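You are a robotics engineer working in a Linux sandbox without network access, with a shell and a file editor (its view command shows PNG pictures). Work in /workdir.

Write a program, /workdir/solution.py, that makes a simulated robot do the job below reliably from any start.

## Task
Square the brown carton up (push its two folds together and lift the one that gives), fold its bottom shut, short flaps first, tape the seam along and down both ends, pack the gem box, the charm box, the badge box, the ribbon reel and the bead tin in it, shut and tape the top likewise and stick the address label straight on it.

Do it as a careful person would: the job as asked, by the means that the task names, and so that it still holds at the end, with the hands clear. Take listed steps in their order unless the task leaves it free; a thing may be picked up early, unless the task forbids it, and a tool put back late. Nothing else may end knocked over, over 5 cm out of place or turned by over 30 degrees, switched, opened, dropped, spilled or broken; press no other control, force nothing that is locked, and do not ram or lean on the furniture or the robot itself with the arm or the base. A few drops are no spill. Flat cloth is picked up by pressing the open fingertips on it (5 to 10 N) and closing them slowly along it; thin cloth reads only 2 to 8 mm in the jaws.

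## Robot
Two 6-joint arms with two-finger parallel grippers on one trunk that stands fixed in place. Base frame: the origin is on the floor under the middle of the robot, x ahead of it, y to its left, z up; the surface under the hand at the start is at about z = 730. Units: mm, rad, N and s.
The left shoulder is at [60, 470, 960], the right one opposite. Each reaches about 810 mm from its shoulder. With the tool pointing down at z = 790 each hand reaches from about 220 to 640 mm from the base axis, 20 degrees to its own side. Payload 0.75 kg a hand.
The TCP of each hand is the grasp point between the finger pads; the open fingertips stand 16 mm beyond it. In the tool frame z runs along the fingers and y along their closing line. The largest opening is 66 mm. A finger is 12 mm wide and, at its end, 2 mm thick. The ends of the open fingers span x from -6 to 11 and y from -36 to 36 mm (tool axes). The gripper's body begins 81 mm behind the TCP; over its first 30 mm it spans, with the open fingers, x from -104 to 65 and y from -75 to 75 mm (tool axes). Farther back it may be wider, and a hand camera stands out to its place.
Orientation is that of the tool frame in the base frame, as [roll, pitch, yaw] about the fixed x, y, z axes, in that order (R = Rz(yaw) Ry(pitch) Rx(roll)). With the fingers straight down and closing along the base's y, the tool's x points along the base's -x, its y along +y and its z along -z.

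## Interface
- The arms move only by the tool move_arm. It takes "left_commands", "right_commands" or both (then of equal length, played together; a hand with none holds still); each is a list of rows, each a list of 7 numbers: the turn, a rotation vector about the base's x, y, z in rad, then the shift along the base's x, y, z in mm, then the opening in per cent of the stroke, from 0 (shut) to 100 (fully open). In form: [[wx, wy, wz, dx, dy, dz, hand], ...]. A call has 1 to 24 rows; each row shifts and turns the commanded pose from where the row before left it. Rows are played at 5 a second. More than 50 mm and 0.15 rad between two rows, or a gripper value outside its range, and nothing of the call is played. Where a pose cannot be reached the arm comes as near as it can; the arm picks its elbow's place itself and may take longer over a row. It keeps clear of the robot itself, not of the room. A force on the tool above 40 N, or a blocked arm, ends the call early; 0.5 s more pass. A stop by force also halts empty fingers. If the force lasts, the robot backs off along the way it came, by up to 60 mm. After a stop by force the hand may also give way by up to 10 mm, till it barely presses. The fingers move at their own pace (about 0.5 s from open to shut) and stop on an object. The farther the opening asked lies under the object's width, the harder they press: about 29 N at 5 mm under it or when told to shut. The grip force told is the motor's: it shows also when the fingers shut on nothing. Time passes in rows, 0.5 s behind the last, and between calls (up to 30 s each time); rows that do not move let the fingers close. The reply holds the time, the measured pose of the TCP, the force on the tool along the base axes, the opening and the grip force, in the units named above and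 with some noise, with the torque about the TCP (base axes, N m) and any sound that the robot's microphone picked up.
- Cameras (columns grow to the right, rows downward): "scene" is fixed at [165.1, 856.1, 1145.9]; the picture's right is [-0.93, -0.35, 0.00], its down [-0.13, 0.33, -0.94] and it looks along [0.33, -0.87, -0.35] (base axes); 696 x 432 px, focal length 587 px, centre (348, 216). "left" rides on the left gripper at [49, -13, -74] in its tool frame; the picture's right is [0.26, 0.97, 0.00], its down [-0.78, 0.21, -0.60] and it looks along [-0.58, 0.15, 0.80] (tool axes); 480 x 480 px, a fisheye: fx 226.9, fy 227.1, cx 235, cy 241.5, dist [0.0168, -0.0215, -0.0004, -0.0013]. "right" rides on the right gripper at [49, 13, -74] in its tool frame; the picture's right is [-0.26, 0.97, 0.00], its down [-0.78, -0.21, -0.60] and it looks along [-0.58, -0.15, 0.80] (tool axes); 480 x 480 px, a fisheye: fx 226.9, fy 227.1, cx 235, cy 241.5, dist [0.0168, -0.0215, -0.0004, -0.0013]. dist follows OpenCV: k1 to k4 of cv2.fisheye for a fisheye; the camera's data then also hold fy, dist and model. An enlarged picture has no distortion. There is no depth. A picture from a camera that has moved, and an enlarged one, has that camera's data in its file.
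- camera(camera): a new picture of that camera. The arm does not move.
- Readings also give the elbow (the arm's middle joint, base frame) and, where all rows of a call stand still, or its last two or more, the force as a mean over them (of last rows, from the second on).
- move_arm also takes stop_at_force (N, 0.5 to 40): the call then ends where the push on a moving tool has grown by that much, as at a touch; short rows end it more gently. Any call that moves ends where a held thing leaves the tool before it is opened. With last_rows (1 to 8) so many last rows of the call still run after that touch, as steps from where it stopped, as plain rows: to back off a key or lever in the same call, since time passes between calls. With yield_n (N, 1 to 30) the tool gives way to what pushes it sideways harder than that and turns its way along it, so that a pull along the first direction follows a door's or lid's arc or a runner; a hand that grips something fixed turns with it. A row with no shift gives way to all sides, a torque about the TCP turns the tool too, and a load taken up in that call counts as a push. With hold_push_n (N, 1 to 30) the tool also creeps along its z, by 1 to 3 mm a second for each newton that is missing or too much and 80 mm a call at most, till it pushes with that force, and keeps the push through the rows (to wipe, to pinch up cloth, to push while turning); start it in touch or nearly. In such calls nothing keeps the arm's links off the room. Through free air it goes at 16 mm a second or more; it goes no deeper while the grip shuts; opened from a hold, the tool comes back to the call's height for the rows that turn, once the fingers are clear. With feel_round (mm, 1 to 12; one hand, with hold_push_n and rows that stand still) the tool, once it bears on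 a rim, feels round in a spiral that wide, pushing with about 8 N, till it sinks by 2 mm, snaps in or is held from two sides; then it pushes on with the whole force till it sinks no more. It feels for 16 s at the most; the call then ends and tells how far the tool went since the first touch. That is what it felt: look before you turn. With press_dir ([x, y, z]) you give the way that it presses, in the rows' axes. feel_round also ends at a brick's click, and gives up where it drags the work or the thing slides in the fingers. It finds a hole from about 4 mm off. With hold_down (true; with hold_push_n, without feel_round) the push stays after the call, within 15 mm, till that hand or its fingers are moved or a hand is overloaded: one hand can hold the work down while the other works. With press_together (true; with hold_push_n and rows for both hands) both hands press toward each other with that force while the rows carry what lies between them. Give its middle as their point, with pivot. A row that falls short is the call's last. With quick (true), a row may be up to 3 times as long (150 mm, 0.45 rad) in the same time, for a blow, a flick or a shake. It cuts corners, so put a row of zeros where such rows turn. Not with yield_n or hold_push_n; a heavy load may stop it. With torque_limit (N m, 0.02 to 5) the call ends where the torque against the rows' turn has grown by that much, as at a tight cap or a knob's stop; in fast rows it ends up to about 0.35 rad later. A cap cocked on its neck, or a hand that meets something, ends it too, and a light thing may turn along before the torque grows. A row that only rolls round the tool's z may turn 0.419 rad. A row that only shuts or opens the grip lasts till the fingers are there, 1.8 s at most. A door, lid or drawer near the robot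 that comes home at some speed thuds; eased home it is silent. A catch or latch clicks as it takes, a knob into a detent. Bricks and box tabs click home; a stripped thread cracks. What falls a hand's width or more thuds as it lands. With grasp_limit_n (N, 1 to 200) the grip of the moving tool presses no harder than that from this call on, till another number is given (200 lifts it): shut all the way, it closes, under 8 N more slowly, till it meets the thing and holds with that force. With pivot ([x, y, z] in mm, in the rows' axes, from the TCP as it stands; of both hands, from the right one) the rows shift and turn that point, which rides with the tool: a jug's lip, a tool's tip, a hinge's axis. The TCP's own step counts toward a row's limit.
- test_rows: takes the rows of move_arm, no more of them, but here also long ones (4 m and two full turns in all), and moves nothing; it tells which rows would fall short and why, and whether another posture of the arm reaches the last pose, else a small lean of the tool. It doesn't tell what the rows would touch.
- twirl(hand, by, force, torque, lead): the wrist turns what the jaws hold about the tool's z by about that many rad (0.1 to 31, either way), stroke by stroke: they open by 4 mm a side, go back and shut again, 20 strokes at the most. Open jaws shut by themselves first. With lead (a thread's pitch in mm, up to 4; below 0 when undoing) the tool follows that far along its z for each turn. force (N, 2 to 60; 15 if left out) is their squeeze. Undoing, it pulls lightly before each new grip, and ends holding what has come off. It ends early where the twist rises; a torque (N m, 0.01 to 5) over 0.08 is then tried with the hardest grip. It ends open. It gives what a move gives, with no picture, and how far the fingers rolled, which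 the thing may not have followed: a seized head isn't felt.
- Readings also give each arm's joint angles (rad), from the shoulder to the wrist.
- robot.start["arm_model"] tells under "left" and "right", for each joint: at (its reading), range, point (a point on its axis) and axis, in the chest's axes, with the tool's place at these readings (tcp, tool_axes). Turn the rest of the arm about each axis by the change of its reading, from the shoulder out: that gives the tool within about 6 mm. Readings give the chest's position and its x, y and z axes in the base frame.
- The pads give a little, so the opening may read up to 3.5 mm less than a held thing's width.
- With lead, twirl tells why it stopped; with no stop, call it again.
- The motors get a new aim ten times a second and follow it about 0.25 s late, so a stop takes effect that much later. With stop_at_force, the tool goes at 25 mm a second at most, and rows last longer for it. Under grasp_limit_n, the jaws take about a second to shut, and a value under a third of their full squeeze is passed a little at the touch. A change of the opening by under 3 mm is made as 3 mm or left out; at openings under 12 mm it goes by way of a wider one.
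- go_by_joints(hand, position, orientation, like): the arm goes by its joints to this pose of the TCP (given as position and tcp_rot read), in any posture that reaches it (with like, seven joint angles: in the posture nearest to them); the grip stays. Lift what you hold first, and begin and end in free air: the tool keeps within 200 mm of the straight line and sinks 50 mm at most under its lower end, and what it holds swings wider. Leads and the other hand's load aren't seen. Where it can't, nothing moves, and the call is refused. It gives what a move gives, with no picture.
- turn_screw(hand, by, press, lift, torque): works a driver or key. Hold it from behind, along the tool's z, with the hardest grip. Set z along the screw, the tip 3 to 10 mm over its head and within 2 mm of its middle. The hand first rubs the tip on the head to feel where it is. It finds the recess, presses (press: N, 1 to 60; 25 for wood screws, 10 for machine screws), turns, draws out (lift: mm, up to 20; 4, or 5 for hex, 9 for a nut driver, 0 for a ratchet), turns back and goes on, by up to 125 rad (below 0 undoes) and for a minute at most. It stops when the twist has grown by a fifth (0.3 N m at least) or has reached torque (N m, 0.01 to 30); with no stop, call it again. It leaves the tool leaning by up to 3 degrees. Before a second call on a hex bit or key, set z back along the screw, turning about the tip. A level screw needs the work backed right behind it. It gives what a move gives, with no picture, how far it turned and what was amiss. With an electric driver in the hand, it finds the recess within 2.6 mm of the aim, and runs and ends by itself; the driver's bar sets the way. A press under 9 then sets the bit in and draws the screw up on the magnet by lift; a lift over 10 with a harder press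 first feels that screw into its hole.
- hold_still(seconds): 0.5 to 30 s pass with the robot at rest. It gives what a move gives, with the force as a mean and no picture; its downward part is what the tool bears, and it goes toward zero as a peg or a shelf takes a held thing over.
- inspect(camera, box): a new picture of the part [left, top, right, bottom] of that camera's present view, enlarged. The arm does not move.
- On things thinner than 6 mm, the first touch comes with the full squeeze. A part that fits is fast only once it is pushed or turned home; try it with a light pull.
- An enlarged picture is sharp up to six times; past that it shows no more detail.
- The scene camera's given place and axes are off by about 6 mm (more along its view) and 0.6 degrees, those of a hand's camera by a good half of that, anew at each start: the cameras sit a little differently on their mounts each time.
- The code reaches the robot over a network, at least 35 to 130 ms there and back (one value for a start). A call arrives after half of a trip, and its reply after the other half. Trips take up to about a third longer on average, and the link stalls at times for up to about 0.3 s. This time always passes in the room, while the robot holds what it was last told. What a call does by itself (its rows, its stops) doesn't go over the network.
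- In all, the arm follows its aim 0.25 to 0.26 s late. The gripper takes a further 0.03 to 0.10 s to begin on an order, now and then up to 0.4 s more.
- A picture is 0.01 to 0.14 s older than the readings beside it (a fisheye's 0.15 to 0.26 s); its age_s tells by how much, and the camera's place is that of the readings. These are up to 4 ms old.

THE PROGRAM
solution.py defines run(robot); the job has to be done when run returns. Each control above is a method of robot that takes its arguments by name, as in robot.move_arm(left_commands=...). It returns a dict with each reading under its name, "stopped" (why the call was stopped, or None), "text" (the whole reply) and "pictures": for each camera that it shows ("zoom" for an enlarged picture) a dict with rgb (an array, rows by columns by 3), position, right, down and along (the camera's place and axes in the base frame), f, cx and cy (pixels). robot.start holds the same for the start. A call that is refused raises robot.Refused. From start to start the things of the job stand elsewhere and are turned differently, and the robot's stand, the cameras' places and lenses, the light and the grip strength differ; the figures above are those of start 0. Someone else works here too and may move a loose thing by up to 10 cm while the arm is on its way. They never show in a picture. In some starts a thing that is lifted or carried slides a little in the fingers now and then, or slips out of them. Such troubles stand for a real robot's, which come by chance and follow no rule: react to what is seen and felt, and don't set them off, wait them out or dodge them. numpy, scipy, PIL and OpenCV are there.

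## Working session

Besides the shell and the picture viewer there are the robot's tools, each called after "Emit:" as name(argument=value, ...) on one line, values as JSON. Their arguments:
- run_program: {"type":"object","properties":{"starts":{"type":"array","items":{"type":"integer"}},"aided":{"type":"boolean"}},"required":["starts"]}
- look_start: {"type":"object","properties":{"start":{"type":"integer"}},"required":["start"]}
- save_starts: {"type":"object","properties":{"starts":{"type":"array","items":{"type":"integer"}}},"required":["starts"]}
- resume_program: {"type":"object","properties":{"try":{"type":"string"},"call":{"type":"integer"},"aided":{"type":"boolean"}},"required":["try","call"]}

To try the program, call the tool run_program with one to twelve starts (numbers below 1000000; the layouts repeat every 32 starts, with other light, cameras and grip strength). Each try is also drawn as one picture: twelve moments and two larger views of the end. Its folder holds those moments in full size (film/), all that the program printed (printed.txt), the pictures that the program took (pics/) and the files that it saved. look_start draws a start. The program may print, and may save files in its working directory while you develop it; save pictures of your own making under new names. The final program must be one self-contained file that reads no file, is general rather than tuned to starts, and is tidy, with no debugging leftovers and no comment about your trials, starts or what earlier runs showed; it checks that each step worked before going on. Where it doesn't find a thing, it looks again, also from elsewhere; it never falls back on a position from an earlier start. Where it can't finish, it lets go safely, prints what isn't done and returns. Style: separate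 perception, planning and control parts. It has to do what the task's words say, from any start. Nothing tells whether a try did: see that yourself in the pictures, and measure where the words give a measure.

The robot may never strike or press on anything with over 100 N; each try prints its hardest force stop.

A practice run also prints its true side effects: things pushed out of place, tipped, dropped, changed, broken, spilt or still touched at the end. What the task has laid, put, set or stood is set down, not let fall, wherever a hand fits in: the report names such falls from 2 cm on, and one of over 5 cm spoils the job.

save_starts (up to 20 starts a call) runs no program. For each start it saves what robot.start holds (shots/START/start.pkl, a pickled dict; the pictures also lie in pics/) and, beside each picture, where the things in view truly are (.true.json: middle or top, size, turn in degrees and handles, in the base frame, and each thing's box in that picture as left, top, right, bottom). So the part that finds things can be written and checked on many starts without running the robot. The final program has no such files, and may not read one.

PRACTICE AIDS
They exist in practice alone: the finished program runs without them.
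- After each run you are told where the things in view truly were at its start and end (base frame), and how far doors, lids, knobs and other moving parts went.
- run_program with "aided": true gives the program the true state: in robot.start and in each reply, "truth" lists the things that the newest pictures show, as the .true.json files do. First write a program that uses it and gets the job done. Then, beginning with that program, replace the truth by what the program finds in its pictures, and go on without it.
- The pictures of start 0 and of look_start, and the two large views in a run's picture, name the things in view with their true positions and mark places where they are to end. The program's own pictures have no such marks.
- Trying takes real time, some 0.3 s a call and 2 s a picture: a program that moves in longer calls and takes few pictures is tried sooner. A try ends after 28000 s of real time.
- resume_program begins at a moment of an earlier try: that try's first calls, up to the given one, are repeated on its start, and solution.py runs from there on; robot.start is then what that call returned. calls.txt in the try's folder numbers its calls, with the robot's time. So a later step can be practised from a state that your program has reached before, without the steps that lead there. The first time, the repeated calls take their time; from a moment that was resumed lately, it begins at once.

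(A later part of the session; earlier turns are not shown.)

```bash
cd /workdir/src; wc -l *; cat h_plan.py
```

```text
   204 a_kin.py
   312 b_shapes.py
   118 c_cam.py
   111 d_cal.py
   241 e_see.py
   121 g_route.py
   429 h_plan.py
   238 k_ctl.py
   208 m_crew.py
   563 n_job.py
  2545 total


# ---------------------------------------------------------------- planning: hand poses for the flat carton
def other(side):
    return 'right' if side == 'left' else 'left'


def above(T, height):
    return shift(0, 0, height) @ T


def drawn_back(T, length):
    return T @ shift(0, 0, -length)


def drag_pose(C, side, height):
    """Shut fingertips over one half of the flat carton at C."""
    s = SIDE[side]
    spot = (0, 60, 7.5 + height) if s > 0 else (0, -170, 10.5 + height)
    return C @ tip_at(frame((0, -s * sn(30), -cs(30)), (-s, 0, 0)), spot, (-4, 0, 16))


def ledge_pose(C, height):
    """The left fingertips over the rim of the lower layer that stands out from under the upper one."""
    return C @ tip_at(frame((sn(43), 0, -cs(43)), (1, 0, 0)), (-116.5, -10, BOARD + height))


def ledge_way_out(C):
    return [drawn_back(ledge_pose(C, 15), 25), above(drawn_back(ledge_pose(C, 15), 25), 60)]


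def fold_pose(C, wall, out=0.0):
    """The right fingertips on the fold that rises, pushing it a little ahead of the angle `wall`."""
    r = 2 * SHORT - np.interp(wall, (2, 40, 75, 100), (2, 4, 4, 8))
    y = np.interp(wall, (30, 70, 100), (9, 4, 0)) - LONG - 4 - r * cs(wall) - out
    tilt = np.interp(wall, (90, 130), (25, 40))
    return C @ tip_at(frame((0, sn(tilt), -cs(tilt)), (1, 0, 0)), (-60, y, 2 + r * sn(wall)), (7, 0, 16))


def squaring_spot(world):
    """Where the flat carton is to be squared; None if it can stay where it lies."""
    carton, solids = world.carton, world.solids(world.carton)
    body = apply(inv(carton.T), points_of(carton.solids()))

    def margins(C):
        yield apply(C, body)[:, 0].min() - world.edge + 10
        yield clearance(swept([blend(carton.T, C, t) for t in (0.5, 0.75, 1)], body), solids) + 5
        yield margin('left', [ledge_pose(C, 0), *ledge_way_out(C)], solids, hand_points(0))
        yield margin('right', [fold_pose(C, 2, 30)] + [fold_pose(C, a) for a in (2, 45, 90, 132)], solids, hand_points(40)) + 5

    here = min(margins(carton.T)) if abs(carton.x[2]) < 18 else -np.inf
    options = by_cost(around(490, 60, 15), around(carton.x[1], 120, 15), around(0, 12, 6))
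    best, least = choose([on_table(*o, carton.x[3]) for o in options], margins, 20)
    return None if here >= min(least - 10, 10) else best


# ---------------------------------------------------------------- planning: hand poses for the flaps and the tape
# K is the standing carton's middle, with x along the seam to the left and y toward the right arm.
def on_flap(half, hinge, bend, r):
    """How far out and how high a fingertip is that bears on a flap."""
    return half + BOARD / 2 - r * sn(bend) + BOARD * cs(bend), hinge + r * cs(bend) + BOARD * sn(bend)


def end_pose(K, side, inward, up, across=26.0, tilt=20.0):
    """A hand astride an end wall: the middle between its fingertips, from the short flap's hinge."""
    s = SIDE[side]
    R = frame((0, s * sn(tilt), -cs(tilt)), (-s, 0, 0))
    return K @ tip_at(R, (s * (LONG + BOARD / 2 - inward), s * across, SHORT_HINGE + up))


def short_flap_path(K, side):
    """The open hand comes from outside a short flap and lays it over with its inner finger. That leans, and bears on
    the flap's edge at first; it is led so that it always pushes on the middle, since the carton would shear."""
    places = [(-75, 55, 26, 34), (-59, 49, 26, 34)]
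    for bend in range(0, 81, 10):
        inward, up = on_flap(-BOARD / 2, 0, bend, 49)
        places.append((-inward - 34, up, np.interp(bend, (10, 35), (26, 15)), np.interp(bend, (0, 30), (34, 20))))
    return [end_pose(K, side, *place) for place in places]


def short_flap_exit(K, side):
    return [end_pose(K, side, 15, 25), end_pose(K, side, -25, 50), end_pose(K, side, -75, 55, 26, 34)]


def left_on_top(K, x, y, up):
    return K @ tip_at(frame((-sn(45), 0, -cs(45)), (0, -1, 0)), (x, y, LONG_HINGE + up))


def anvil_path(K):
    """The left hand comes astride the far long flap and sets a finger against the wall under it."""
    return [left_on_top(K, 150, -65, 90), left_on_top(K, 80, -65, 10), left_on_top(K, 80, -56, 1)]


def near_flap_pose(K, bend, out=0.0, up=0.0, x=45.0):
    y, z = on_flap(SHORT, LONG_HINGE, bend, 62 - bend / 7.5)
    return K @ tip_at(frame((0, -sn(35), -cs(35)), (1, 0, 0)), (x, y + out, z + up))


def far_flap_pose(K, bend, out=0.0, up=0.0):
    y, z = on_flap(SHORT, LONG_HINGE, bend, 55)
    return left_on_top(K, 45, -y - out, z - LONG_HINGE + up)


def hold_pose(K, up):
    """The left hand's two fingertips on the two long flaps."""
    return left_on_top(K, 55, 0, BOARD + up)


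def side_hold_pose(K, up):
    """The shut left hand on the far half of the top, out of the gun's way."""
    return K @ tip_at(rz(37) @ frame((0, sn(45), -cs(45)), (-1, 0, 0)), (-10, -50, TOP + up), (-4, 0, 16))


ASIDES = 0, -8, 8, -16, 16
GUN_HELD = inv(pose(frame((sn(50), 0, -cs(50)), (0, -1, 0)), (-48, -17.5, -9)))


def roller_pose(K, held, s, z, lean, leeway=0):
    """The hand that holds the gun with the middle of its roller over a place of the seam; it leans otherwise by
    up to `leeway` degrees where the arm is too short."""
    a, b = vec(-sn(lean), 0, -cs(lean)), vec(-cs(lean), 0, sn(lean))
    T = K @ pose(np.column_stack([a, b, np.cross(a, b)]), (s, 0, TOP + z)) @ shift(-Gun.ROLLER) @ inv(held)
    too_far = np.linalg.norm(drawn_back(T, HAND_LEN)[:3, 3] - shoulder('right')) > 596
    return roller_pose(K, held, s, z, lean - np.sign(s), leeway - 1) if too_far and leeway else T


# the roller's way: along the seam, above the top, and the gun's lean
UP_FAR_END = ((-160, 20, 25), (-150, -20, 5), (-140, -48, 0), (-124, -48, 0), (-124, -12, 2))
ONTO_TOP = ((-134, -12, 5), (-134, 24, 22), (-100, 24, 22), (-100, 12, 22))
OFF_TOP = ((114, 12, 42), (120, 16, 48), (128, 12, 56), (130, 0, 62), (130, -10, 65))
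DOWN_NEAR_END = ((124, -10, 65), (124, -32, 62), (124, -46, 57))
OFF_NEAR_END = ((148, -10, 50), (135, 40, 40))


def handle_path(G, aside=0.0, back=0.0, tilt=40.0):
    """The right hand's way down to the handle of a gun that lies at G."""
    grip = pose(frame((sn(tilt), 0, -cs(tilt)), (0, -1, 0)), (-48 - back, aside - 17.5, -7))
    return [G @ Gun.MIDDLE @ shift(x, 0, z) @ grip for x, z in ((-20, 100), (-15, 50), (-15, 4), (0, 0))]


def gun_taking(gun, solids):
    """How far aside of the handle the hand comes down, as it may where the room is tight; and the margin."""
    options = [aside for aside in ASIDES if aside not in gun.missed_at[-2:]]
    return choose(options, lambda aside: [margin('right', handle_path(gun.T, aside), solids)], 12)


def gun_place(gun, solids):
    """Where to lay the gun down: at its home, or a little aside where the room is tight."""

    def margins(G):
        yield margin('right', handle_path(G), solids)
        yield clearance(apply(G @ Gun.MIDDLE, points_of(Gun.BODY)), solids) + 3

    return choose([gun.home @ shift(0, aside, 0) for aside in ASIDES], margins, 12)[0]


def gun_dragging(gun, G, solids):
    """The way down to any part of the handle that is free, and up from there once the gun has been drawn to G."""
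    way = lambda roll, *grip: [T @ pose(rz(roll)) for T in handle_path(gun.T, *grip) + handle_path(G, *grip)[::-1]]
    grips = by_cost([(0, 0), (180, 0.5)], around(0, 8, 8), around(44, 44, 22, 0.3), around(15, 15, 15, 0.3))
    return choose(itertools.starmap(way, grips), lambda path: [margin('right', path, solids, hand_points(48))], 12)[0]


def shutting_margins(world, K, rise, open_ends):
    """How well the flaps can be shut and taped where the carton has its middle at K; the short ones turn it a little."""
    body = block((-114, 114), (-79, 79), (-rise, ON_FLAPS), K)
    solids = world.solids(world.carton)
    yield K[0, 3] - world.edge - 78
    yield clearance(body.points(), solids) - 4 * open_ends
    later = K @ pose(rz(open_ends * (-6 if rise == ON_FLAPS else -3)))
    rolling = [roller_pose(later, GUN_HELD, *p, 6) for p in UP_FAR_END + ONTO_TOP + OFF_TOP + DOWN_NEAR_END + OFF_NEAR_END]
    with_gun = np.vstack([hand_points(20), apply(GUN_HELD, points_of(Gun.BODY))])
    yield margin('right', rolling, world.solids(world.carton, world.gun), with_gun)
    shut = block((-114, 114), (-79, 79), (-rise, TOP), later)
    yield gun_taking(world.gun, [shut, *world.label.solids()])[1] + 3
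    for side in SIDE if open_ends else ():
        yield margin(side, short_flap_path(K, side)[::2] + [end_pose(K, side, 15, -30), *short_flap_exit(K, side)], solids)
    yield margin('left', anvil_path(K) + [far_flap_pose(K, 0, 25), hold_pose(K, 0)], solids)
    yield margin('right', [near_flap_pose(K, 0, 25, 60), near_flap_pose(K, 0, 15), near_flap_pose(K, 90, x=-25)], solids)
    yield margin('left', [side_hold_pose(K, 60), side_hold_pose(K, 0)], solids)
    for side in SIDE if rise == ON_FLAPS else ():
        clamps = [K @ clamp_pose(side, 90, CLAMP[2, 3], *style) for style in ((27, 35), (43, 35), (43, 45))]
        yield max(margin(side, [drawn_back(T, 55), T], solids) for T in clamps) + 5


def shutting_spots(world, rise):
    options = by_cost(around(425, 70, 10), around(-60, 90, 15), around(148, 16, 4))
    return [on_table(*o, world.table + rise) for o in options]


def packing_spots(world):
    options = by_cost(around(420, 105, 15), around(30, 90, 15), around(135, 30, 7.5))
    return [on_table(*o, world.table + ON_BOTTOM) for o in options]


# ---------------------------------------------------------------- planning: carrying and turning the carton
def kept_up(poses, body, table, height):
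    """The poses, each raised so that the lowest point of a body is at a height above the table."""
    return [above(K, table + height - apply(K, body)[:, 2].min()) for K in poses]


def carrying(world, K1, lift, sides):
    """How to bring the carton's middle to K1 by one of its open flaps: the hand and its path."""
    carton, solids = world.carton, world.solids(world.carton)
    K0, parts = carton.K, carton.parts(carton.x)['brown'][:12]
    body = apply(inv(K0), points_of(carton.solids()))

    def plan(side, flap, turn, way, lean, along):
        end = K1 @ pose(rz(turn))
        middles = [K0, *kept_up([blend(K0, end, t) for t in np.linspace(0, 1, 9)], body, carton.x[3], lift), end]
        grip = inv(K0) @ parts[3 * flap + 1].T @ pose(frame((sn(lean), 0, -cs(lean)), (0, way, 0)), (along - 0.8 * lean, 0, 57))
        hands = [K @ grip for K in middles]
        return side, [drawn_back(hands[0], 60), *hands, drawn_back(hands[-1], 60)], middles

    def margins(option):
        side, hands, middles = plan(*option)
        yield 2 * clearance(apply(hands[1], hand_points(40)), parts[:3 * option[1]] + parts[3 * option[1] + 3:]) + 10
        yield 2 * clearance(apply(hands[1], HAND_BODY), parts) + 10
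        yield margin(side, hands)
        yield clearance(swept(hands), solids + [world.top]) + 5
        yield clearance(swept(middles[2:-1], body), solids) + 15

    turns = [(0, 0)] if world.packed and world.unpacked else [(0, 0), (180, 0)]
    options = by_cost([(side, 0) for side in sides], [(2, 0), (3, 0)], turns, [(1, 0), (-1, 0)],
                      around(0, 50, 12.5), around(0, 30, 30))
    return plan(*choose(options, margins, 25)[0])[:2]


def clamp_pose(side, wall, level, tilt, angle):
    """An open hand astride an upright edge of the carton, at an angle to the seam; in the carton's axes."""
    s = SIDE[side]
    way = -s * vec(cs(angle), -sn(angle), 0)
    spot = s * vec(113.5 - 33 * sn(angle) - SHORT * cs(wall), 33 * cs(angle) - 78.25, 0) + level * UP
    corner = vec(7 if tilt > 0 else -4, 0, 16)
    return tip_at(frame(way, np.cross(way, UP)), spot) @ shift(corner) @ pose(ry(-tilt)) @ shift(-corner)


CLAMP = pose(rz(-28.4), (0, 0, -23))
CLAMP_STYLES = by_cost(around(35, 8, 8, 0.3) + [(52, 1.5)], [(35, 0), (45, 0.5), (55, 2)])


class Lead:
    """The carton's way between two hands that press on opposite upright edges of it. `margins` finds the hands' ways."""

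    def __init__(self, world, middles, level, lift):
        self.world, self.middles, self.level, self.lift, self.hands = world, middles, level, lift, {}

    def hand_way(self, side, tilt, angle):
        """The hand slopes down to the carton at both ends of the way, whichever side of that is up."""
        tilts = [(tilt if K[2, 2] > 0 else 35) * K[2, 2] for K in self.middles]
        return [K @ clamp_pose(side, self.world.carton.wall, self.level, t, angle) for K, t in zip(self.middles, tilts)]

    def margins(self):
        world, carton = self.world, self.world.carton
        solids, body = world.solids(carton), apply(inv(carton.K), points_of(carton.solids()))
        yield self.middles[-1][0, 3] - world.edge - 55
        yield clearance(swept(self.middles[1:], body) + self.lift * UP, solids) + 10
        for side in SIDE:
            def margins(hands):
                yield margin(side, [drawn_back(hands[0], 55), hands[0]], solids)
                yield margin(side, [hands[-1], drawn_back(hands[-1], 55)], solids + [world.top])
                yield margin(side, [hands[0], *(above(T, self.lift) for T in hands[::2]), hands[-1]], solids + [world.top])

            self.hands[side], least = choose((self.hand_way(side, *style) for style in CLAMP_STYLES), margins, 12)
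            yield least


def turning_over(world):
    """Half a turn about the line between two opposite upright edges; and its margin."""
    carton = world.carton
    K = carton.K
    body = apply(inv(K), points_of(carton.solids()))

    def lead(x, y, axis):
        middles = [blend(K @ CLAMP, on_table(x, y, axis), t) @ pose(rx(180 * t)) @ inv(CLAMP) for t in np.linspace(0, 1, 13)]
        return Lead(world, kept_up(middles, body, carton.x[3], 0), CLAMP[2, 3], 20)

    options = by_cost(around(K[0, 3] + 20, 40, 20), around(K[1, 3] + 45, 60, 30), around(100, 20, 10))
    return choose(itertools.starmap(lead, options), Lead.margins, 12)


def sliding(world, K1):
    """A way to bring the standing carton's middle to K1 without its flaps."""
    carton = world.carton
    level, lift = (CLAMP[2, 3], 8) if carton.rise == ON_FLAPS else (15, 0)
    way = Lead(world, [blend(carton.K, K1, t) for t in np.linspace(0, 1, 7)], level, lift)
    if min(way.margins()) < -50:
        raise Stuck('the hands cannot slide the carton')
    return way


# ---------------------------------------------------------------- planning: packing
# along the seam, across it, and above the floor: all in the middle, out of the short flaps' swing
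BERTHS = {'gem box': (-23, -20, 0), 'badge box': (32, -31, 0), 'ribbon reel': (26, 43, 0),
          'bead tin': (-5, -42, 28), 'charm box': (2, 29, 29)}


def berth(K, item):
    s, across, height = BERTHS[item.name]
    return K @ pose(rz(90 * np.sign(across)), (s, across, FLOOR + height))


def item_grip(item, lean, skew=0.0, tilt=0.0):
    """The tool's pose in an item's axes: across its width, leaning along its length."""
    along = 0.3 * (item.length - item.width) * (BERTHS[item.name][2] == 0)
    return tip_at(rz(skew) @ rx(tilt) @ frame((sn(lean), 0, -cs(lean)), (0, 1, 0)), (along + 4, 0, item.height - 13))


def shaft(K, wall, bends):
    """The open carton's walls and flaps, thickened outward."""
    parts = carton_solids(K, wall, bends)
    return [block((-130, 130), (-BOARD / 2, 60), (p.low, p.high), p.T) for k, p in enumerate(parts) if k % 3 < 2]


def lowering_path(K, item, held, tilt, lean, inward, lift, nod):
    """The hand's way from above the rim to an item's berth, with the item tilted a little where that makes room.
    An item of the second row comes down beside its berth and is swung against the first row."""
    body, place = points_of(item.own_solids()), berth(K, item)
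    low = kept_up([place @ pose(rx(tilt) @ ry(lean), (-inward, 0, 0))], body, place[2, 3], lift)[0]
    pivot = pose(K[:3, :3], low[:3, 3] + 120 * UP)
    beside = pivot @ pose(ry(-4 if BERTHS[item.name][0] > 20 else 0)) @ inv(pivot) @ low
    nod = rot(np.cross(UP, shoulder('left') - K[:3, 3]), nod)
    high = pose(nod @ beside[:3, :3], low[:3, 3] + 0.4 * (K[:3, 3] - low[:3, 3]))
    high = kept_up([high], body, K[2, 3] + ON_FLAPS, 15)[0]
    way = (high, blend(high, above(beside, 60), 0.5), *(above(beside, h) for h in (60, 34, 17, 2)), low)
    return [T @ inv(held) for T in way]


def lowering(carton, item, held, packed):
    """The best such way for an item as it sits in the hand."""
    walls, hand = shaft(carton.K, carton.wall, carton.bends), hand_points(item.width + 8)
    body = apply(held, points_of(item.own_solids()))

    def room_in(option):
        way = lowering_path(carton.K, item, held, *option, 0)
        yield clearance(apply(way[-1], hand), walls)
        yield min(clearance(apply(way[-1], body), walls) + 3, clearance(apply(way[-1], hand), packed) + 6)
        yield clearance(swept(way[2:-1], hand), walls)

    lifts = [(2, 0), (7, 0.8), (12, 1.6), (16, 2.4)]
    chosen = choose(by_cost(around(0, 8, 4, 2), around(0, 10, 5), around(0, 4, 4), lifts), room_in, 6)[0]
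    ways = [lowering_path(carton.K, item, held, *chosen, nod) for nod in (0, 12, 24)]
    return choose(ways, lambda way: [margin('left', way, ROBOT_BODY)], 20)[0]


def packing_margins(world, K, taken=None, putting=True):
    """How well an item can be taken, and the next ones put in, where the carton has its middle at K."""
    yield K[0, 3] - world.edge - 55
    body = block((-114, 114), (-79, 79), (-ON_BOTTOM, ON_FLAPS), K)
    yield clearance(body.points(), world.solids(world.carton))
    for item in world.unpacked[:(2 if world.packed else 5) * putting]:
        way = lowering_path(K, item, inv(item_grip(item, 25)), 0, 0, 0, 10, 12)
        yield margin('left', way, ROBOT_BODY)
    if taken and body.distance(taken.centre) < 150:
        yield picking(taken, world.solids(taken, world.carton) + [body])[2] - 6


def picking(item, solids):
    """The left hand's way down onto an item; the lean, skew and tilt of that grip; and the margin."""

    def way(yaw, *style):
        T = item.T @ pose(rz(yaw)) @ item_grip(item, *style)
        return [drawn_back(T, 75), drawn_back(T, 25), T]

    def margins(option):
        path = way(*option)
        yield 20 - 0.55 * abs(option[2])
        yield 5 * clearance(apply(path[-1], np.vstack(finger_points(STROKE))), item.solids())
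        yield margin('left', path + [above(path[-1], 50)], solids) + 3

    home = heading(item.T[:3, 3] - shoulder('left')) - yaw_of(item.T)
    yaws = around(home, 180, 20, 0.5) if item.disc else [(0, 0), (180, 0)]
    loose = [[(0, 0)]] * 2 if item.disc else [around(0, 24, 8), around(0, 5, 5)]
    chosen, least = choose(by_cost(yaws, around(23, 8, 8), *loose), margins, 20)
    return way(*chosen), chosen[1:], least


# ---------------------------------------------------------------- planning: the label
def label_grip(yaw):
    """The tool's pose in the label's axes, with the fingertips just over its near end."""
    return tip_at(rz(yaw) @ frame((1, 0, 0), UP), (Label.HELD, -0.35 * yaw, 0))


def dipped(L, tilt):
    """A label's pose, tilted about the line at which it is held."""
    return L @ pose(ry(tilt), (Label.HELD, 0, 0)) @ shift(-Label.HELD, 0, 0)


def label_place(K, half):
    return K @ shift(0, 33 * half, TOP)


def peeling_path(label, yaw, tilt):
    """The right hand's way to the label's end, and up from the feeder with it."""
    L = label.T @ shift(label.hub)
    return [dipped(L @ shift(-x, 0, z), tilt) @ label_grip(yaw) for x, z in ((45, 70), (35, 0), (0, 0), (5, 30), (5, 120))]


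def labelling(world):
    """The right hand's yaw on the label, its tilt at the feeder and the half of the top for the label."""
    solids = world.solids() + [world.top]
    rest = world.solids(world.label, world.carton) + [world.top]

    def margins(option):
        yaw, tilt, half = option
        path, lay = peeling_path(world.label, yaw, tilt), dipped(label_place(world.carton.K, half), 30) @ label_grip(yaw)
        yield margin('right', path, rest, hand_points(30))
        yield margin('right', [above(lay, 90), above(lay, 8), drawn_back(above(lay, 8), 50)], rest, hand_points(26))
        yield clearance(swept([path[2], above(lay, 8)], HAND_BODY), solids) + 5
        yield 20 - 0.8 * max(tilt - 35, 0)

    options = by_cost(around(0, 50, 10), around(25, 10, 5, 0.3) + [(40, 1), (45, 1)], [(1, 0), (-1, 0.2)])
    return choose(options, margins, 20)[0]


def dabbing(world, place, mate):
    """A function that gives the shut left hand's pose at some height over a place along the label."""
    home = heading(place[:3, 3] - shoulder('left'))

    def dab(yaw, tilt):
        R = rz(home + yaw) @ frame((sn(tilt), 0, -cs(tilt)), (0, 1, 0))
        return lambda x, height: tip_at(R, apply(place, (x, 0, height)), (7, 0, 16))

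    def margins(option):
        at = dab(*option)
        yield margin('left', [at(42, 60), at(42, 0), at(-48, 0), at(-48, 60)], world.solids(world.carton, world.label))
        yield clearance(apply(at(42, 0), hand_points(0)), hand_solids(mate))

    return dab(*choose(by_cost(around(0, 40, 20), around(35, 20, 10)), margins, 25)[0])
```

```bash
cd /workdir/src; cat n_job.py
```

```text
# ---------------------------------------------------------------- the job
def both(make):
    return {side: make(side) for side in SIDE}


def along(K, *force):
    return K[:3, :3] @ force


def persist(crew, step, *args, sides=tuple(SIDE)):
    """Do a step; where it goes wrong, back off and begin it anew."""
    for tries_left in range(3, -1, -1):
        try:
            return step(crew, *args)
        except (Stuck, crew.robot.Refused) as trouble:
            print('%s; backing off' % trouble)
            note('     at', _trace(trouble))
            crew.back_off(sides)
            if not tries_left:
                raise


def drag_flat(crew, spot):
    """Slide the flat carton under the fingertips of both hands."""
    carton = crew.world.carton
    C = carton.T
    for side in SIDE:
        crew.fly(side, drag_pose(C, side, 60), drag_pose(C, side, 0), drag_pose(spot, side, 0))
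    carton.expect(np.r_[spot[:2, 3], yaw_of(spot), carton.x[3:]])
    crew.move(**both(lambda s: drag_pose(C, s, 15)), grip=both(lambda s: 0))
    crew.move(**both(lambda s: drag_pose(C, s, -4)), step=6)
    crew.move(**both(lambda s: drag_pose(spot, s, -4)), step=12, turn=0.05)
    crew.move(**both(lambda s: drag_pose(spot, s, 60)))
    for item in crew.world.items:
        if clearance(points_of(item.solids()), carton.solids()) < 3:
            crew.find(item, ('left', 280, 65))


def pin_ledge(crew, C):
    """Nudge the end of the upper layer with the left fingertips, and press them on the lower one; tells their pose."""
    level, up = crew.touch('left', ledge_pose(C @ shift(8, 0, 0), 4)) + 4 - 2 * BOARD, 3
    place = lambda inward, height: ledge_pose(C @ shift(inward, 0, 0), level + height)
    for inward in (5, 10, 15):
        crew.move([place(inward, 14), place(inward - 16, 14), place(inward - 16, up), place(inward - 12, up)], step=8)
        crew.settle('left')
        crew.move([place(inward - 1, up), place(inward, -1)], step=3)
        crew.move([place(inward, -1)] * 3, push={'left': along(C, 1, 0, -19)})
        height = crew.height('left', place(inward, 0))
        log('   ledge', level, inward, height, apply(inv(C) @ crew.arm['left'].at, (1.5, 0, 16)))
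        if -1.8 < height < 2:
            return place(inward, 0)
        up -= 2 * np.sign(height)
    raise Stuck('the lower layer was not felt')


def open_folds(crew):
    """Pin the lower layer, push the far fold toward the near one and lead it up and over till the creases give."""
    carton = crew.world.carton
    C, wall = carton.T, min(carton.wall, 58)
    crew.fly('right', above(fold_pose(C, wall, 32), 70), *(fold_pose(C, a) for a in (wall, 90, 132)))
    crew.fly('left', *ledge_way_out(C)[::-1], ledge_pose(C, 0))
    crew.move(ledge_way_out(C)[0], above(fold_pose(C, wall, 32), 20), grip={'left': 0, 'right': 40})
    crew.move(right=fold_pose(C, wall, 32), step=8)
    crew.settle('right')
    pin = pin_ledge(crew, C)
    carton.expect(*(np.r_[carton.x[:4], a, OPEN, 0] for a in (87, 70, 50, 25)))
    arc = lambda a, b, step: [fold_pose(C, w) for w in np.linspace(a, b, 2 + int(abs(b - a) / step))]
    crew.move(right=fold_pose(C, wall), step=4)
    crew.move(right=arc(wall, 134, 4))
    for _ in range(2):
        crew.move(right=arc(134, 58, 7) + arc(58, 134, 7), step=15)
        crew.wait(5)
    crew.move(right=arc(134, 58, 7), step=15)
    crew.move(above(pin, 8), fold_pose(C, 58, 10))
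    crew.move(ledge_way_out(C), [above(fold_pose(C, 58, 60), height) for height in (20, 60)])


def square_carton(crew):
    for attempt in range(6):
        carton = crew.find_carton()
        if carton.wall > 82 - 2 * attempt:
            return
        spot = squaring_spot(crew.world) if carton.wall < 10 and attempt != 3 else None
        if spot is None:
            open_folds(crew)
        else:
            drag_flat(crew, spot)
    raise Stuck('the carton does not stay square')


def carry_carton(crew, K, rise):
    """Take the carton by a flap and stand it with its middle at K; with things in it, it is only slid."""
    carton = crew.world.carton
    side, path = carrying(crew.world, K, 2 if crew.world.packed else 15, [s for s in SIDE if not crew.arm[s].holds])
    crew.rest(other(side))
    crew.fly(side, *path)
    crew.move(**{side: path[0]}, grip={side: 40})
    crew.move(**{side: path[1]}, step=15)
    crew.settle(side, within=2)
    crew.fingers(**{side: 0})
    if not 1 < crew.arm[side].width < 8:
        raise Stuck('the flap was missed')
    carton.expect(carton.standing(K, rise, carton.bends if carton.rise else OPEN))
    crew.move(**{side: path[2:-2]}, step=15, turn=0.08)
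    crew.move(**{side: above(path[-2], -2)}, step=6)
    crew.fingers(**{side: 40})
    crew.move(**{side: path[-1]}, step=15)


def lead_carton(crew, way, end, rise):
    """Take the carton between both hands and lead it along a way, after which its middle is at `end`."""
    carton, hands, middles = crew.world.carton, way.hands, way.middles
    squeeze = lambda K: both(lambda s: along(K @ CLAMP, -8 * SIDE[s], 0, 0))
    for side in SIDE:
        crew.fly(side, drawn_back(hands[side][0], 55), *hands[side])
    carton.expect(carton.standing(end, rise, carton.bends if rise == carton.rise else OPEN))
    crew.fingers(left=STROKE, right=STROKE)
    crew.move(**both(lambda s: drawn_back(hands[s][0], 15)), step=15)
    crew.settle(*SIDE, within=2)
    crew.move(**both(lambda s: hands[s][0]), step=5)
    crew.move(**both(lambda s: [hands[s][0]] * 3), push=squeeze(middles[0]))
    crew.move(**both(lambda s: above(hands[s][0], way.lift)), push=squeeze(middles[0]), step=5)
    for k in range(1, len(middles), 3):
        crew.move(**both(lambda s: [above(T, way.lift) for T in hands[s][k:k + 3]]), push=squeeze(middles[k + 2]), step=15, turn=0.08)
    crew.move(**both(lambda s: above(hands[s][-1], -2)), push=squeeze(middles[-1]), step=5)
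    crew.move(**both(lambda s: [above(hands[s][-1], -2)] * 3))
    crew.move(**both(lambda s: above(drawn_back(hands[s][-1], 20), -10)), step=5)
    crew.move(**both(lambda s: drawn_back(hands[s][-1], 55)), step=15)


def stand_at_best(crew, spots, margins, rise, enough=8, or_else=None):
    """Bring the carton to a spot that suits the next step, unless it stands at one. `or_else` asks for less."""
    carton = crew.find_carton()
    if carton.rise and min(margins(carton.K)) >= enough:
        return
    best, wanted = choose(spots, margins, 20)
    if wanted < enough and or_else:
        return stand_at_best(crew, spots, or_else, rise)
    note('spot', np.round([*best[:2, 3], yaw_of(best), *margins(best)]).astype(int))
    for _ in range(3):
        if carton.rise and min(margins(carton.K)) >= min(wanted - 8, enough):
            return
        if carton.bends[2:].max() < 25:
            carry_carton(crew, best, rise)
        else:
            note('slide')
            lead_carton(crew, sliding(crew.world, best), best, rise)
        crew.find_carton()
    if not carton.rise:
        raise Stuck('the carton does not stay up')


def stand_for_shutting(crew, rise, open_ends=True):
    margins = lambda K: shutting_margins(crew.world, K, rise, open_ends)
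    stand_at_best(crew, shutting_spots(crew.world, rise), margins, rise, 8 if open_ends else -2)


def fold_short_flaps(crew):
    """Lay both short flaps over and pinch them far in, so that they spring back no further than level."""
    carton = crew.world.carton
    K, again = carton.K, carton.bends[:2].min() > 45
    paths = both(lambda s: short_flap_path(K, s))
    for side in SIDE:
        crew.fly(side, *paths[side], end_pose(K, side, 15, -30), *short_flap_exit(K, side))
    carton.expect(carton.bent(85, 0, 0))
    crew.move(**both(lambda s: paths[s][:2]), grip=both(lambda s: STROKE))
    crew.move(**both(lambda s: paths[s][2:7]), step=8, push=both(lambda s: along(K, -3.5 * SIDE[s], 0, -2.5)))
    crew.move(**both(lambda s: paths[s][7:]), step=8, push=both(lambda s: along(K, -SIDE[s], 0, -4)))
    for across in (16, 6, -3):
        crew.move(**both(lambda s: end_pose(K, s, 14, -4, across)), step=5, push=both(lambda s: (0, 0, -4)))
        note('   short', *(crew.arm[s].lag @ K[:3, :3] for s in SIDE))
        if max(arm.lag[2] for arm in crew.arm.values()) < 7:
            break
        crew.move(**both(lambda s: end_pose(K, s, 14, 18, across - 9)), step=5)
    else:
        raise Stuck('a short flap catches on the walls')
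    crew.move(**both(lambda s: end_pose(K, s, 12, -30)), step=8, push=both(lambda s: (0, 0, -2)))
    for _ in range(3):
        with contextlib.suppress(Slipped):
            crew.fingers(**both(lambda s: carton.pinch))
            break
    crew.wait(0.5)
    widths = [crew.arm[s].width for s in SIDE]
    log('   pinch', widths)
    crew.fingers(left=STROKE, right=STROKE)
    crew.move(**both(lambda s: short_flap_exit(K, s)), step=20)
    carton.doubts = ()
    if max(widths) > 40 and not again:
        raise Stuck('a short flap does not go in')


def hold_down(crew, K):
    """Set the left hand's two fingertips on the two long flaps."""
    crew.move(hold_pose(K, 10), grip={'left': 50}, push={'left': (0, 0, -3)}, step=5)
    crew.move(hold_pose(K, -1), push={'left': (0, 0, -12)}, step=5)
    log('hold', crew.arm['left'].lag)
    if abs(crew.arm['left'].lag[2]) > 8:
        raise Stuck('the long flaps do not lie level')


def fold_long_flaps(crew):
    """Fold the long flaps one after the other; the left hand is left holding both down."""
    carton = crew.find_carton()
    K = carton.K
    if carton.bends[2:].min() > 75:
        crew.fly('left', hold_pose(K, 50), hold_pose(K, 0))
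        return hold_down(crew, K)
    anvil = anvil_path(K) if carton.bends[3] < 25 else anvil_path(K)[:1] * 3
    crew.fly('left', *anvil, far_flap_pose(K, 0, 25), hold_pose(K, 0))
    crew.fly('right', near_flap_pose(K, 0, 25, 60), near_flap_pose(K, 0, 15), near_flap_pose(K, 90, x=-25))
    carton.expect(carton.bent(90, 90, 90), carton.bent(85, 0, 50), carton.bent(85, 50, 50))
    crew.move(anvil[0], near_flap_pose(K, 0, 25, 60), grip={'left': 45, 'right': STROKE})
    crew.arm['left'].way_out = anvil[1::-1]
    crew.move(anvil[1:], [near_flap_pose(K, 0, 15), near_flap_pose(K, 0)])
    stages = [np.linspace(a, b, 5)[1:] for a, b in ((0, 20), (20, 45), (45, 70), (70, 90))]
    for bends in stages:
        b = bends[-1]
        crew.move([anvil[-1]] * 4, [near_flap_pose(K, bend) for bend in bends], step=8,
                  push={'left': along(K, 0, 6 * cs(b), 0), 'right': along(K, 0, -6 * cs(b), -6 * sn(b))})
        log('   near', crew.arm['right'].lag @ K[:3, :3])
        if crew.arm['right'].lag @ K[:3, 1] > 8:
            carton.pinch -= 4
            raise Stuck('a long flap catches on the short ones')
    pin = near_flap_pose(K, 90, up=-1)
    crew.move(right=pin, push={'right': (0, 0, -14)})
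    log('   near', crew.arm['right'].lag @ K[:3, :3])
    crew.move([left_on_top(K, 150, -65, 50), left_on_top(K, 150, -110, 55)])
    crew.arm['left'].way_out = None
    crew.move(far_flap_pose(K, 0, 25), grip={'left': 0})
    for bends in stages:
        b = bends[-1]
        crew.move([far_flap_pose(K, bend) for bend in bends], [pin] * 4, step=8,
                  push={'left': along(K, 0, 5 * cs(b), -5 * sn(b)), 'right': along(K, 0, -3 * cs(b), -14)})
    crew.move(far_flap_pose(K, 90, up=-1), push={'left': (0, 0, -16)})
    crew.move(right=near_flap_pose(K, 90, up=3), push={'right': (0, 0, -4)})
    crew.move(right=near_flap_pose(K, 90, up=3, x=-25), push={'right': (0, 0, -4)}, step=10)
    crew.move(right=near_flap_pose(K, 90, up=-1, x=-25), push={'right': (0, 0, -14)})
    crew.move(far_flap_pose(K, 90, up=10), push={'left': (0, 0, -3)})
    hold_down(crew, K)
    crew.move(right=near_flap_pose(K, 90, up=12, x=-25), step=5)
    crew.move(right=near_flap_pose(K, 90, 40, 100, x=-25))


def drag_gun(crew, G):
    """Draw the gun along the table to G."""
    gun = crew.world.gun
    path = gun_dragging(gun, G, crew.world.solids(gun))
    crew.fly('right', *path)
    crew.move(right=path[1:4], grip={'right': 48}, step=15)
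    crew.fingers(right=0)
    crew.move(right=[above(T, 4) for T in path[3:5]], step=6, turn=0.04)
    crew.fingers(right=48)
    crew.move(right=path[5:], step=15)
    gun.put(G)
    crew.find(gun, GUN_OUTLOOK)


def take_gun(crew):
    """Take the gun by its handle. It is lifted in a light grip, so that it droops till the handle rests on the hand."""
    world, arm, gun = crew.world, crew.arm['right'], crew.world.gun
    crew.find(gun, GUN_OUTLOOK)
    solids = world.solids(gun)
    if gap(handle_path(gun.T)[-1], handle_path(gun.home)[-1])[0] > 30:
        if gun_taking(gun, solids)[1] < -3:
            note('drag gun')
            drag_gun(crew, gun_place(gun, solids))
        elif not gun.astray:
            gun.home = gun.T
    aside, _ = gun_taking(gun, solids)
    log('gun aside', aside, _)
    path = handle_path(gun.T, aside)
    crew.fly('right', *path)
    gun.missed_at += (aside,)
    crew.move(right=path[1:3], grip={'right': STROKE}, step=15)
    if crew.update(gun, crew.look('right')) > 8:
        gun.missed_at = ()
        raise Stuck('the tape gun was moved')
    gun.astray = True
    crew.move(right=path[3], step=15)
    crew.settle('right')
    crew.fingers(right=0)
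    log('gun width', arm.width)
    if not 12 < arm.width < 26:
        raise Stuck('the handle was missed')
    gun.missed_at = ()
    gun.put(gun_place(gun, solids))
    crew.hold('right', gun, GUN_HELD, handle_path(gun.T)[-1], 5.0)
    with crew.light_grip('right', 20):
        crew.move(right=above(path[-1], 200), step=15)
        log('   light', crew.reply['right_finger_force'], arm.width)


def tape_seam(crew):
    """Run the gun up the far end, along the seam and down the near end, while the left hand holds the carton."""
    world, carton = crew.world, crew.world.carton
    crew.update(carton, *(crew.look_at('right', carton.centre, 300, 45, turn) for turn in (-30, 30)))
    if carton.bends[2:].min() < 75:
        raise Stuck('a long flap has come up')
    persist(crew, take_gun, sides=('right',))
    K, arm = carton.K, crew.arm['right']
    crew.fly('right', *(roller_pose(K, GUN_HELD, *p, 10) for p in UP_FAR_END + ONTO_TOP + OFF_TOP + DOWN_NEAR_END + OFF_NEAR_END))
    held = crew.in_hand('right', world.gun, GUN_HELD)
    note('   gun', world.gun.match.share, apply(held, Gun.ROLLER) - apply(GUN_HELD, Gun.ROLLER))

    def roll(path, force=(0, 0, 0), step=5):
        """Tells whether tape was heard to come off the roll."""
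        crew.move(right=[roller_pose(K, held, *p, 10) for p in path], push={'right': along(K, *force)}, step=step)
        lag = apply(inv(K) @ arm.at @ held, Gun.ROLLER) - apply(inv(K) @ arm.goal @ held, Gun.ROLLER)
        log('   roll', path[-1], lag)
        if arm.width < 10 or np.linalg.norm(lag) > 35:
            raise Stuck('the tape gun has caught')
        _tg(K, held, path)
        return 'rip' in crew.reply['text']

    hold = crew.arm['left'].goal
    crew.move(hold, push={'left': (0, 0, -17)})
    roll(UP_FAR_END[:3], step=15)
    crew.settle('right')
    roll(UP_FAR_END[3:4], (7.5, 0, 0))
    roll(UP_FAR_END[4:], (7.5, 0, 0))
    roll(ONTO_TOP[:3], step=6)
    roll(ONTO_TOP[3:], (0, 0, -9), step=3)
    roll([(-45, 12, 22)], (0, 0, -9))
    crew.move(hold)
    crew.move([above(hold, 30), left_on_top(K, 150, -110, 65)], step=15, grip={'left': 0})
    for s in (0, 50, 100):
        roll([(s, 12, 26 + s / 10)], (0, 0, -9))
    crew.fly('left', side_hold_pose(K @ shift(0, -20, 0), 50), side_hold_pose(K, 0))
    crew.move(side_hold_pose(K, 15), step=15)
    crew.move(side_hold_pose(K, -1), push={'left': (0, 0, -15)}, step=5)
    roll(OFF_TOP[:1], (0, 0, -9), step=3)
    roll(OFF_TOP[1:], step=4)
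    s, z, lean = DOWN_NEAR_END[0]
    for higher in (0, 7, 14):
        if roll([(s, z + higher, lean)], (-8, 0, 0), step=2):
            break
    for stroke in (DOWN_NEAR_END[1:], DOWN_NEAR_END[1::-1]):
        roll(stroke, (-8, 0, 0))
    roll(OFF_TOP[-1:], step=8)
    roll(OFF_NEAR_END, step=10)
    crew.move(side_hold_pose(K, -1))
    crew.move([side_hold_pose(K, 30), drawn_back(side_hold_pose(K, 50), 60)], step=15)
    crew.rest('left')
    crew.put_back('right')
    world.gun.astray = carton.sure = False


def taped(crew):
    """Look whether tape lies all along the seam and down both ends."""
    carton, views = crew.find_carton(), []
    K = carton.K
    for rise, more in ((40, 0), (55, 25)):
        for side in SIDE:
            end = apply(K, (SIDE[side] * LONG, 0, 20))
            turn = wrap(heading(SIDE[side] * K[:3, 0]) - heading(shoulder(side) - end))
            views.append(crew.look_at(side, end, 230, rise, np.clip(turn, -70 - more, 70 + more)))
        shown = tape_shown(views, K)
        note('   tape', ' '.join('%.0f' % (100 * s) if s < 0.12 else '?' if s > 90 else '+' for s in shown))
        if np.isfinite(shown).all() and shown.min() > 0.04:
            break
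    return shown.min() > 0.025


def shut_carton(crew, rise):
    """Fold the upper flaps, short ones first, and tape them."""
    if crew.find_carton().bends[2:].max() < 25:
        stand_for_shutting(crew, rise)
        fold_short_flaps(crew)
    for _ in range(5):
        stand_for_shutting(crew, rise, False)
        fold_long_flaps(crew)
        tape_seam(crew)
        if taped(crew):
            return
    print('Not done well: the tape does not show all along the seam and down both ends')


def turn_over(crew):
    world, carton = crew.world, crew.find_carton()
    if carton.rise == ON_BOTTOM:
        return
    way, least = turning_over(world)
    if least < -3:
        stand_for_shutting(crew, ON_FLAPS, False)
        way, least = turning_over(world)
    note('turn', way.middles[-1][:2, 3], least)
    lead_carton(crew, way, way.middles[-1] @ pose(rx(180)), ON_BOTTOM)
    if crew.find_carton().rise != ON_BOTTOM:
        raise Stuck('the carton has not turned over')


def take_item(crew, item):
    """Pick an item up with the left hand. The width of the grip shows how far askew it stays between the pads."""
    world, arm = crew.world, crew.arm['left']
    way, (lean, skew, tilt), _ = picking(item, world.solids(item))
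    crew.fly('left', *way)
    crew.move(way[:2], grip={'left': STROKE}, step=15)
    expected = item.T
    if crew.update(item, crew.look('left')) > 12 or abs(wrap(yaw_of(item.T) - yaw_of(expected), 180)) > 20:
        raise Stuck('the %s was moved' % item.name)
    item.x[2] = yaw_of(expected) + wrap(item.x[2] - yaw_of(expected), 180)
    way = [item.T @ inv(expected) @ T for T in way]
    crew.move(way[1], step=15)
    crew.settle('left')
    crew.move(way[2], step=8)
    crew.fingers(left=0)
    log('pick', item.name, _, lean, skew, tilt, arm.width, arm.lag)
    if not -5 < arm.width - item.width < 3.5 + abs(skew) / 4:
        raise Stuck('the %s was missed' % item.name)
    askew = 3 * max(arm.width - item.width + 2.5, 0)
    crew.hold('left', item, inv(item_grip(item, lean, np.clip(skew, -askew, askew), 0.7 * tilt)), way[2])
    item.taken = True
    crew.move(above(way[2], 50), step=12)


def put_in(crew, item):
    """Lower the held item to its berth, or onto what is in its way, and let go; tells whether it is seen in the carton."""
    world, carton, arm = crew.world, crew.world.carton, crew.arm['left']
    packed = [earlier.body(berth(carton.K, earlier)) for earlier in world.packed]
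    crew.fly('left', *lowering(carton, item, arm.held, packed))
    held = crew.in_hand('left', item, arm.held)
    log('   held', item.match.x, item.match.share)
    if crew.update(carton, crew.look_at('right', carton.centre, 380, 45, -10)) > 25:
        raise Stuck('the carton was moved')
    way = lowering(carton, item, held, packed)
    crew.move(way[0], step=15)
    way_out = arm.way_out = way[2::-1]
    crew.move(way[1:4], step=15)
    crew.settle('left')
    for stage in (way[4:5], way[5:]):
        crew.move(stage, step=8)
        log('   down', arm.lag)
        if arm.lag[2] > 10:
            crew.move(above(arm.goal, arm.lag[2] - 3), step=8)
            break
    crew.fingers(left=item.width + 8)
    crew.let_go('left', berth(carton.K, item))
    crew.move([above(arm.goal, way[2][2, 3] - arm.goal[2, 3]), *way_out[1:]], step=15)
    arm.way_out, view = None, crew.look('left')
    _in(item, view)
    return sighted(item, [view], world, False) or seen_inside(item, view, carton.K)


def pack_item(crew, item):
    world, carton = crew.world, crew.find_carton()
    if not (item.taken and seen_inside(item, crew.look_at('left', carton.centre, 320, 85), carton.K)):
        crew.find(item, ('left', 200, 70))
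        spots = packing_spots(world)
        stand_at_best(crew, spots, lambda K: packing_margins(world, K, item), ON_BOTTOM,
                      or_else=lambda K: packing_margins(world, K, item, False))
        crew.look_at('right', carton.centre, 380, 45, -10)
        take_item(crew, item)
        stand_at_best(crew, spots, lambda K: packing_margins(world, K), ON_BOTTOM, 2)
        if not put_in(crew, item):
            raise Stuck('the %s is not seen in the carton' % item.name)
    world.loose.remove(item)
    world.packed.append(item)


def pack(crew):
    for item in crew.world.unpacked:
        persist(crew, pack_item, item)
    crew.world.carton.sure = False


def take_label(crew):
    """Pinch the end of the label that stands out from the feeder, and peel it off."""
    world, label = crew.world, crew.world.label
    crew.find(label, ('right', 220, 65, -30), ('right', 220, 50, 40))
    yaw, tilt, label.half = labelling(world)
    note('label', yaw, tilt, label.half)
    _, before, grip, peeled, clear = path = peeling_path(label, yaw, tilt)
    crew.fly('right', *path)
    crew.move(right=before, grip={'right': max(30, tilt - 5)})
    crew.settle('right')
    crew.move(right=grip, step=8)
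    crew.settle('right')
    crew.fingers(right=0)
    crew.hold('right', label, inv(label_grip(yaw)), grip)
    crew.move(right=peeled, step=5)
    crew.move(right=clear, step=15)


def draw_off(crew, lay):
    """Draw the open fingers off the laid label; where it clings to the lower one, peel that off more steeply."""
    for tilt in (30, 55, 70):
        crew.move(right=lay(0, 10, tilt), step=6, turn=0.08)
        crew.move(right=lay(30, 20, tilt), step=4)
        log('   drawn', tilt, crew.arm['right'].lag)
        if np.linalg.norm(crew.arm['right'].lag) < 12:
            return crew.move(right=lay(60, 80, tilt))
    raise Stuck('the label clings to the fingers')


def lay_label(crew):
    """Lay the label on the top, pin its free end and draw the fingers off the other; then press it down all along."""
    world, arm = crew.world, crew.arm['right']
    carton, label = world.carton, world.label
    lay = lambda back, up, tilt=30: dipped(label_place(carton.K, label.half) @ shift(-back, 0, up), tilt) @ inv(arm.held)
    crew.fly('right', lay(0, 110), lay(0, 8), lay(60, 80))
    crew.move(right=lay(0, 75), step=10)
    views = [crew.look_at('left', apply(label_place(carton.K, label.half), (20, 0, 30)), 260, 50, turn) for turn in (-20, 20)]
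    held = label_in_hand(label, views, arm.at, arm.held)
    note('   label', label.match.x, label.match.share)
    if held is None:
        crew.let_go('right')
        raise Stuck('the label is not in the fingers')
    arm.held = held
    with contextlib.suppress(Stuck):
        crew.update(carton, *views)
    dab = dabbing(world, label_place(carton.K, label.half), lay(0, 8))
    crew.move(right=lay(0, 70), step=10)
    crew.fly('left', dab(42, 90), dab(42, 0), dab(-48, 0))
    crew.settle('right', within=0.7)
    crew.move(right=lay(0, 8), step=5)
    log('laid', arm.lag)
    crew.move(dab(42, 15), grip={'left': 0})
    crew.settle('left', within=3)
    crew.move(dab(42, -1), push={'left': (0, 0, -18)}, step=5)
    crew.fingers(right=26)
    crew.let_go('right')
    label.laid = True
    draw_off(crew, lay)
    crew.rest('right')
    for x in np.linspace(50, -50, 7):
        crew.move(above(crew.arm['left'].goal, 12), step=6)
        crew.move([dab(x, 12), dab(x, 3)], step=10)
        crew.move([dab(x, -2)] * 2, push={'left': (0, 0, -10)})
    crew.move(dab(-50, 12), step=6)
    crew.move(dab(-50, 60), step=15)


def stick_label(crew):
    label, carton = crew.world.label, crew.find_carton()
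    if not label.laid:
        if not crew.arm['right'].holds:
            take_label(crew)
        lay_label(crew)
    carton.sure = False
    views = crew.find(carton, *CARTON_OUTLOOKS)
    seen = label_on_top(label, views, carton.K)
    note('   label on top', np.round(seen or 0, 1))
    if seen is None or abs(seen[2]) > 8:
        print('Not done well: the label does not lie straight on the top')


STEPS = (('looking the table over', Crew.survey), ('squaring the carton', square_carton),
         ('standing it bottom up', stand_for_shutting, ON_FLAPS), ('shutting and taping its bottom', shut_carton, ON_FLAPS),
         ('turning it over', turn_over), ('packing it', pack), ('shutting and taping its top', shut_carton, ON_BOTTOM),
         ('sticking the label on', stick_label))


def run(robot):
    crew = Crew(robot)
    for done, (_, *step) in enumerate(STEPS):
        try:
            persist(crew, *step)
        except Exception as trouble:
            print('Giving up (%s). Not done: %s' % (trouble, ', '.join(what for what, *_ in STEPS[done:])))
            break
    crew.clear_away()
```

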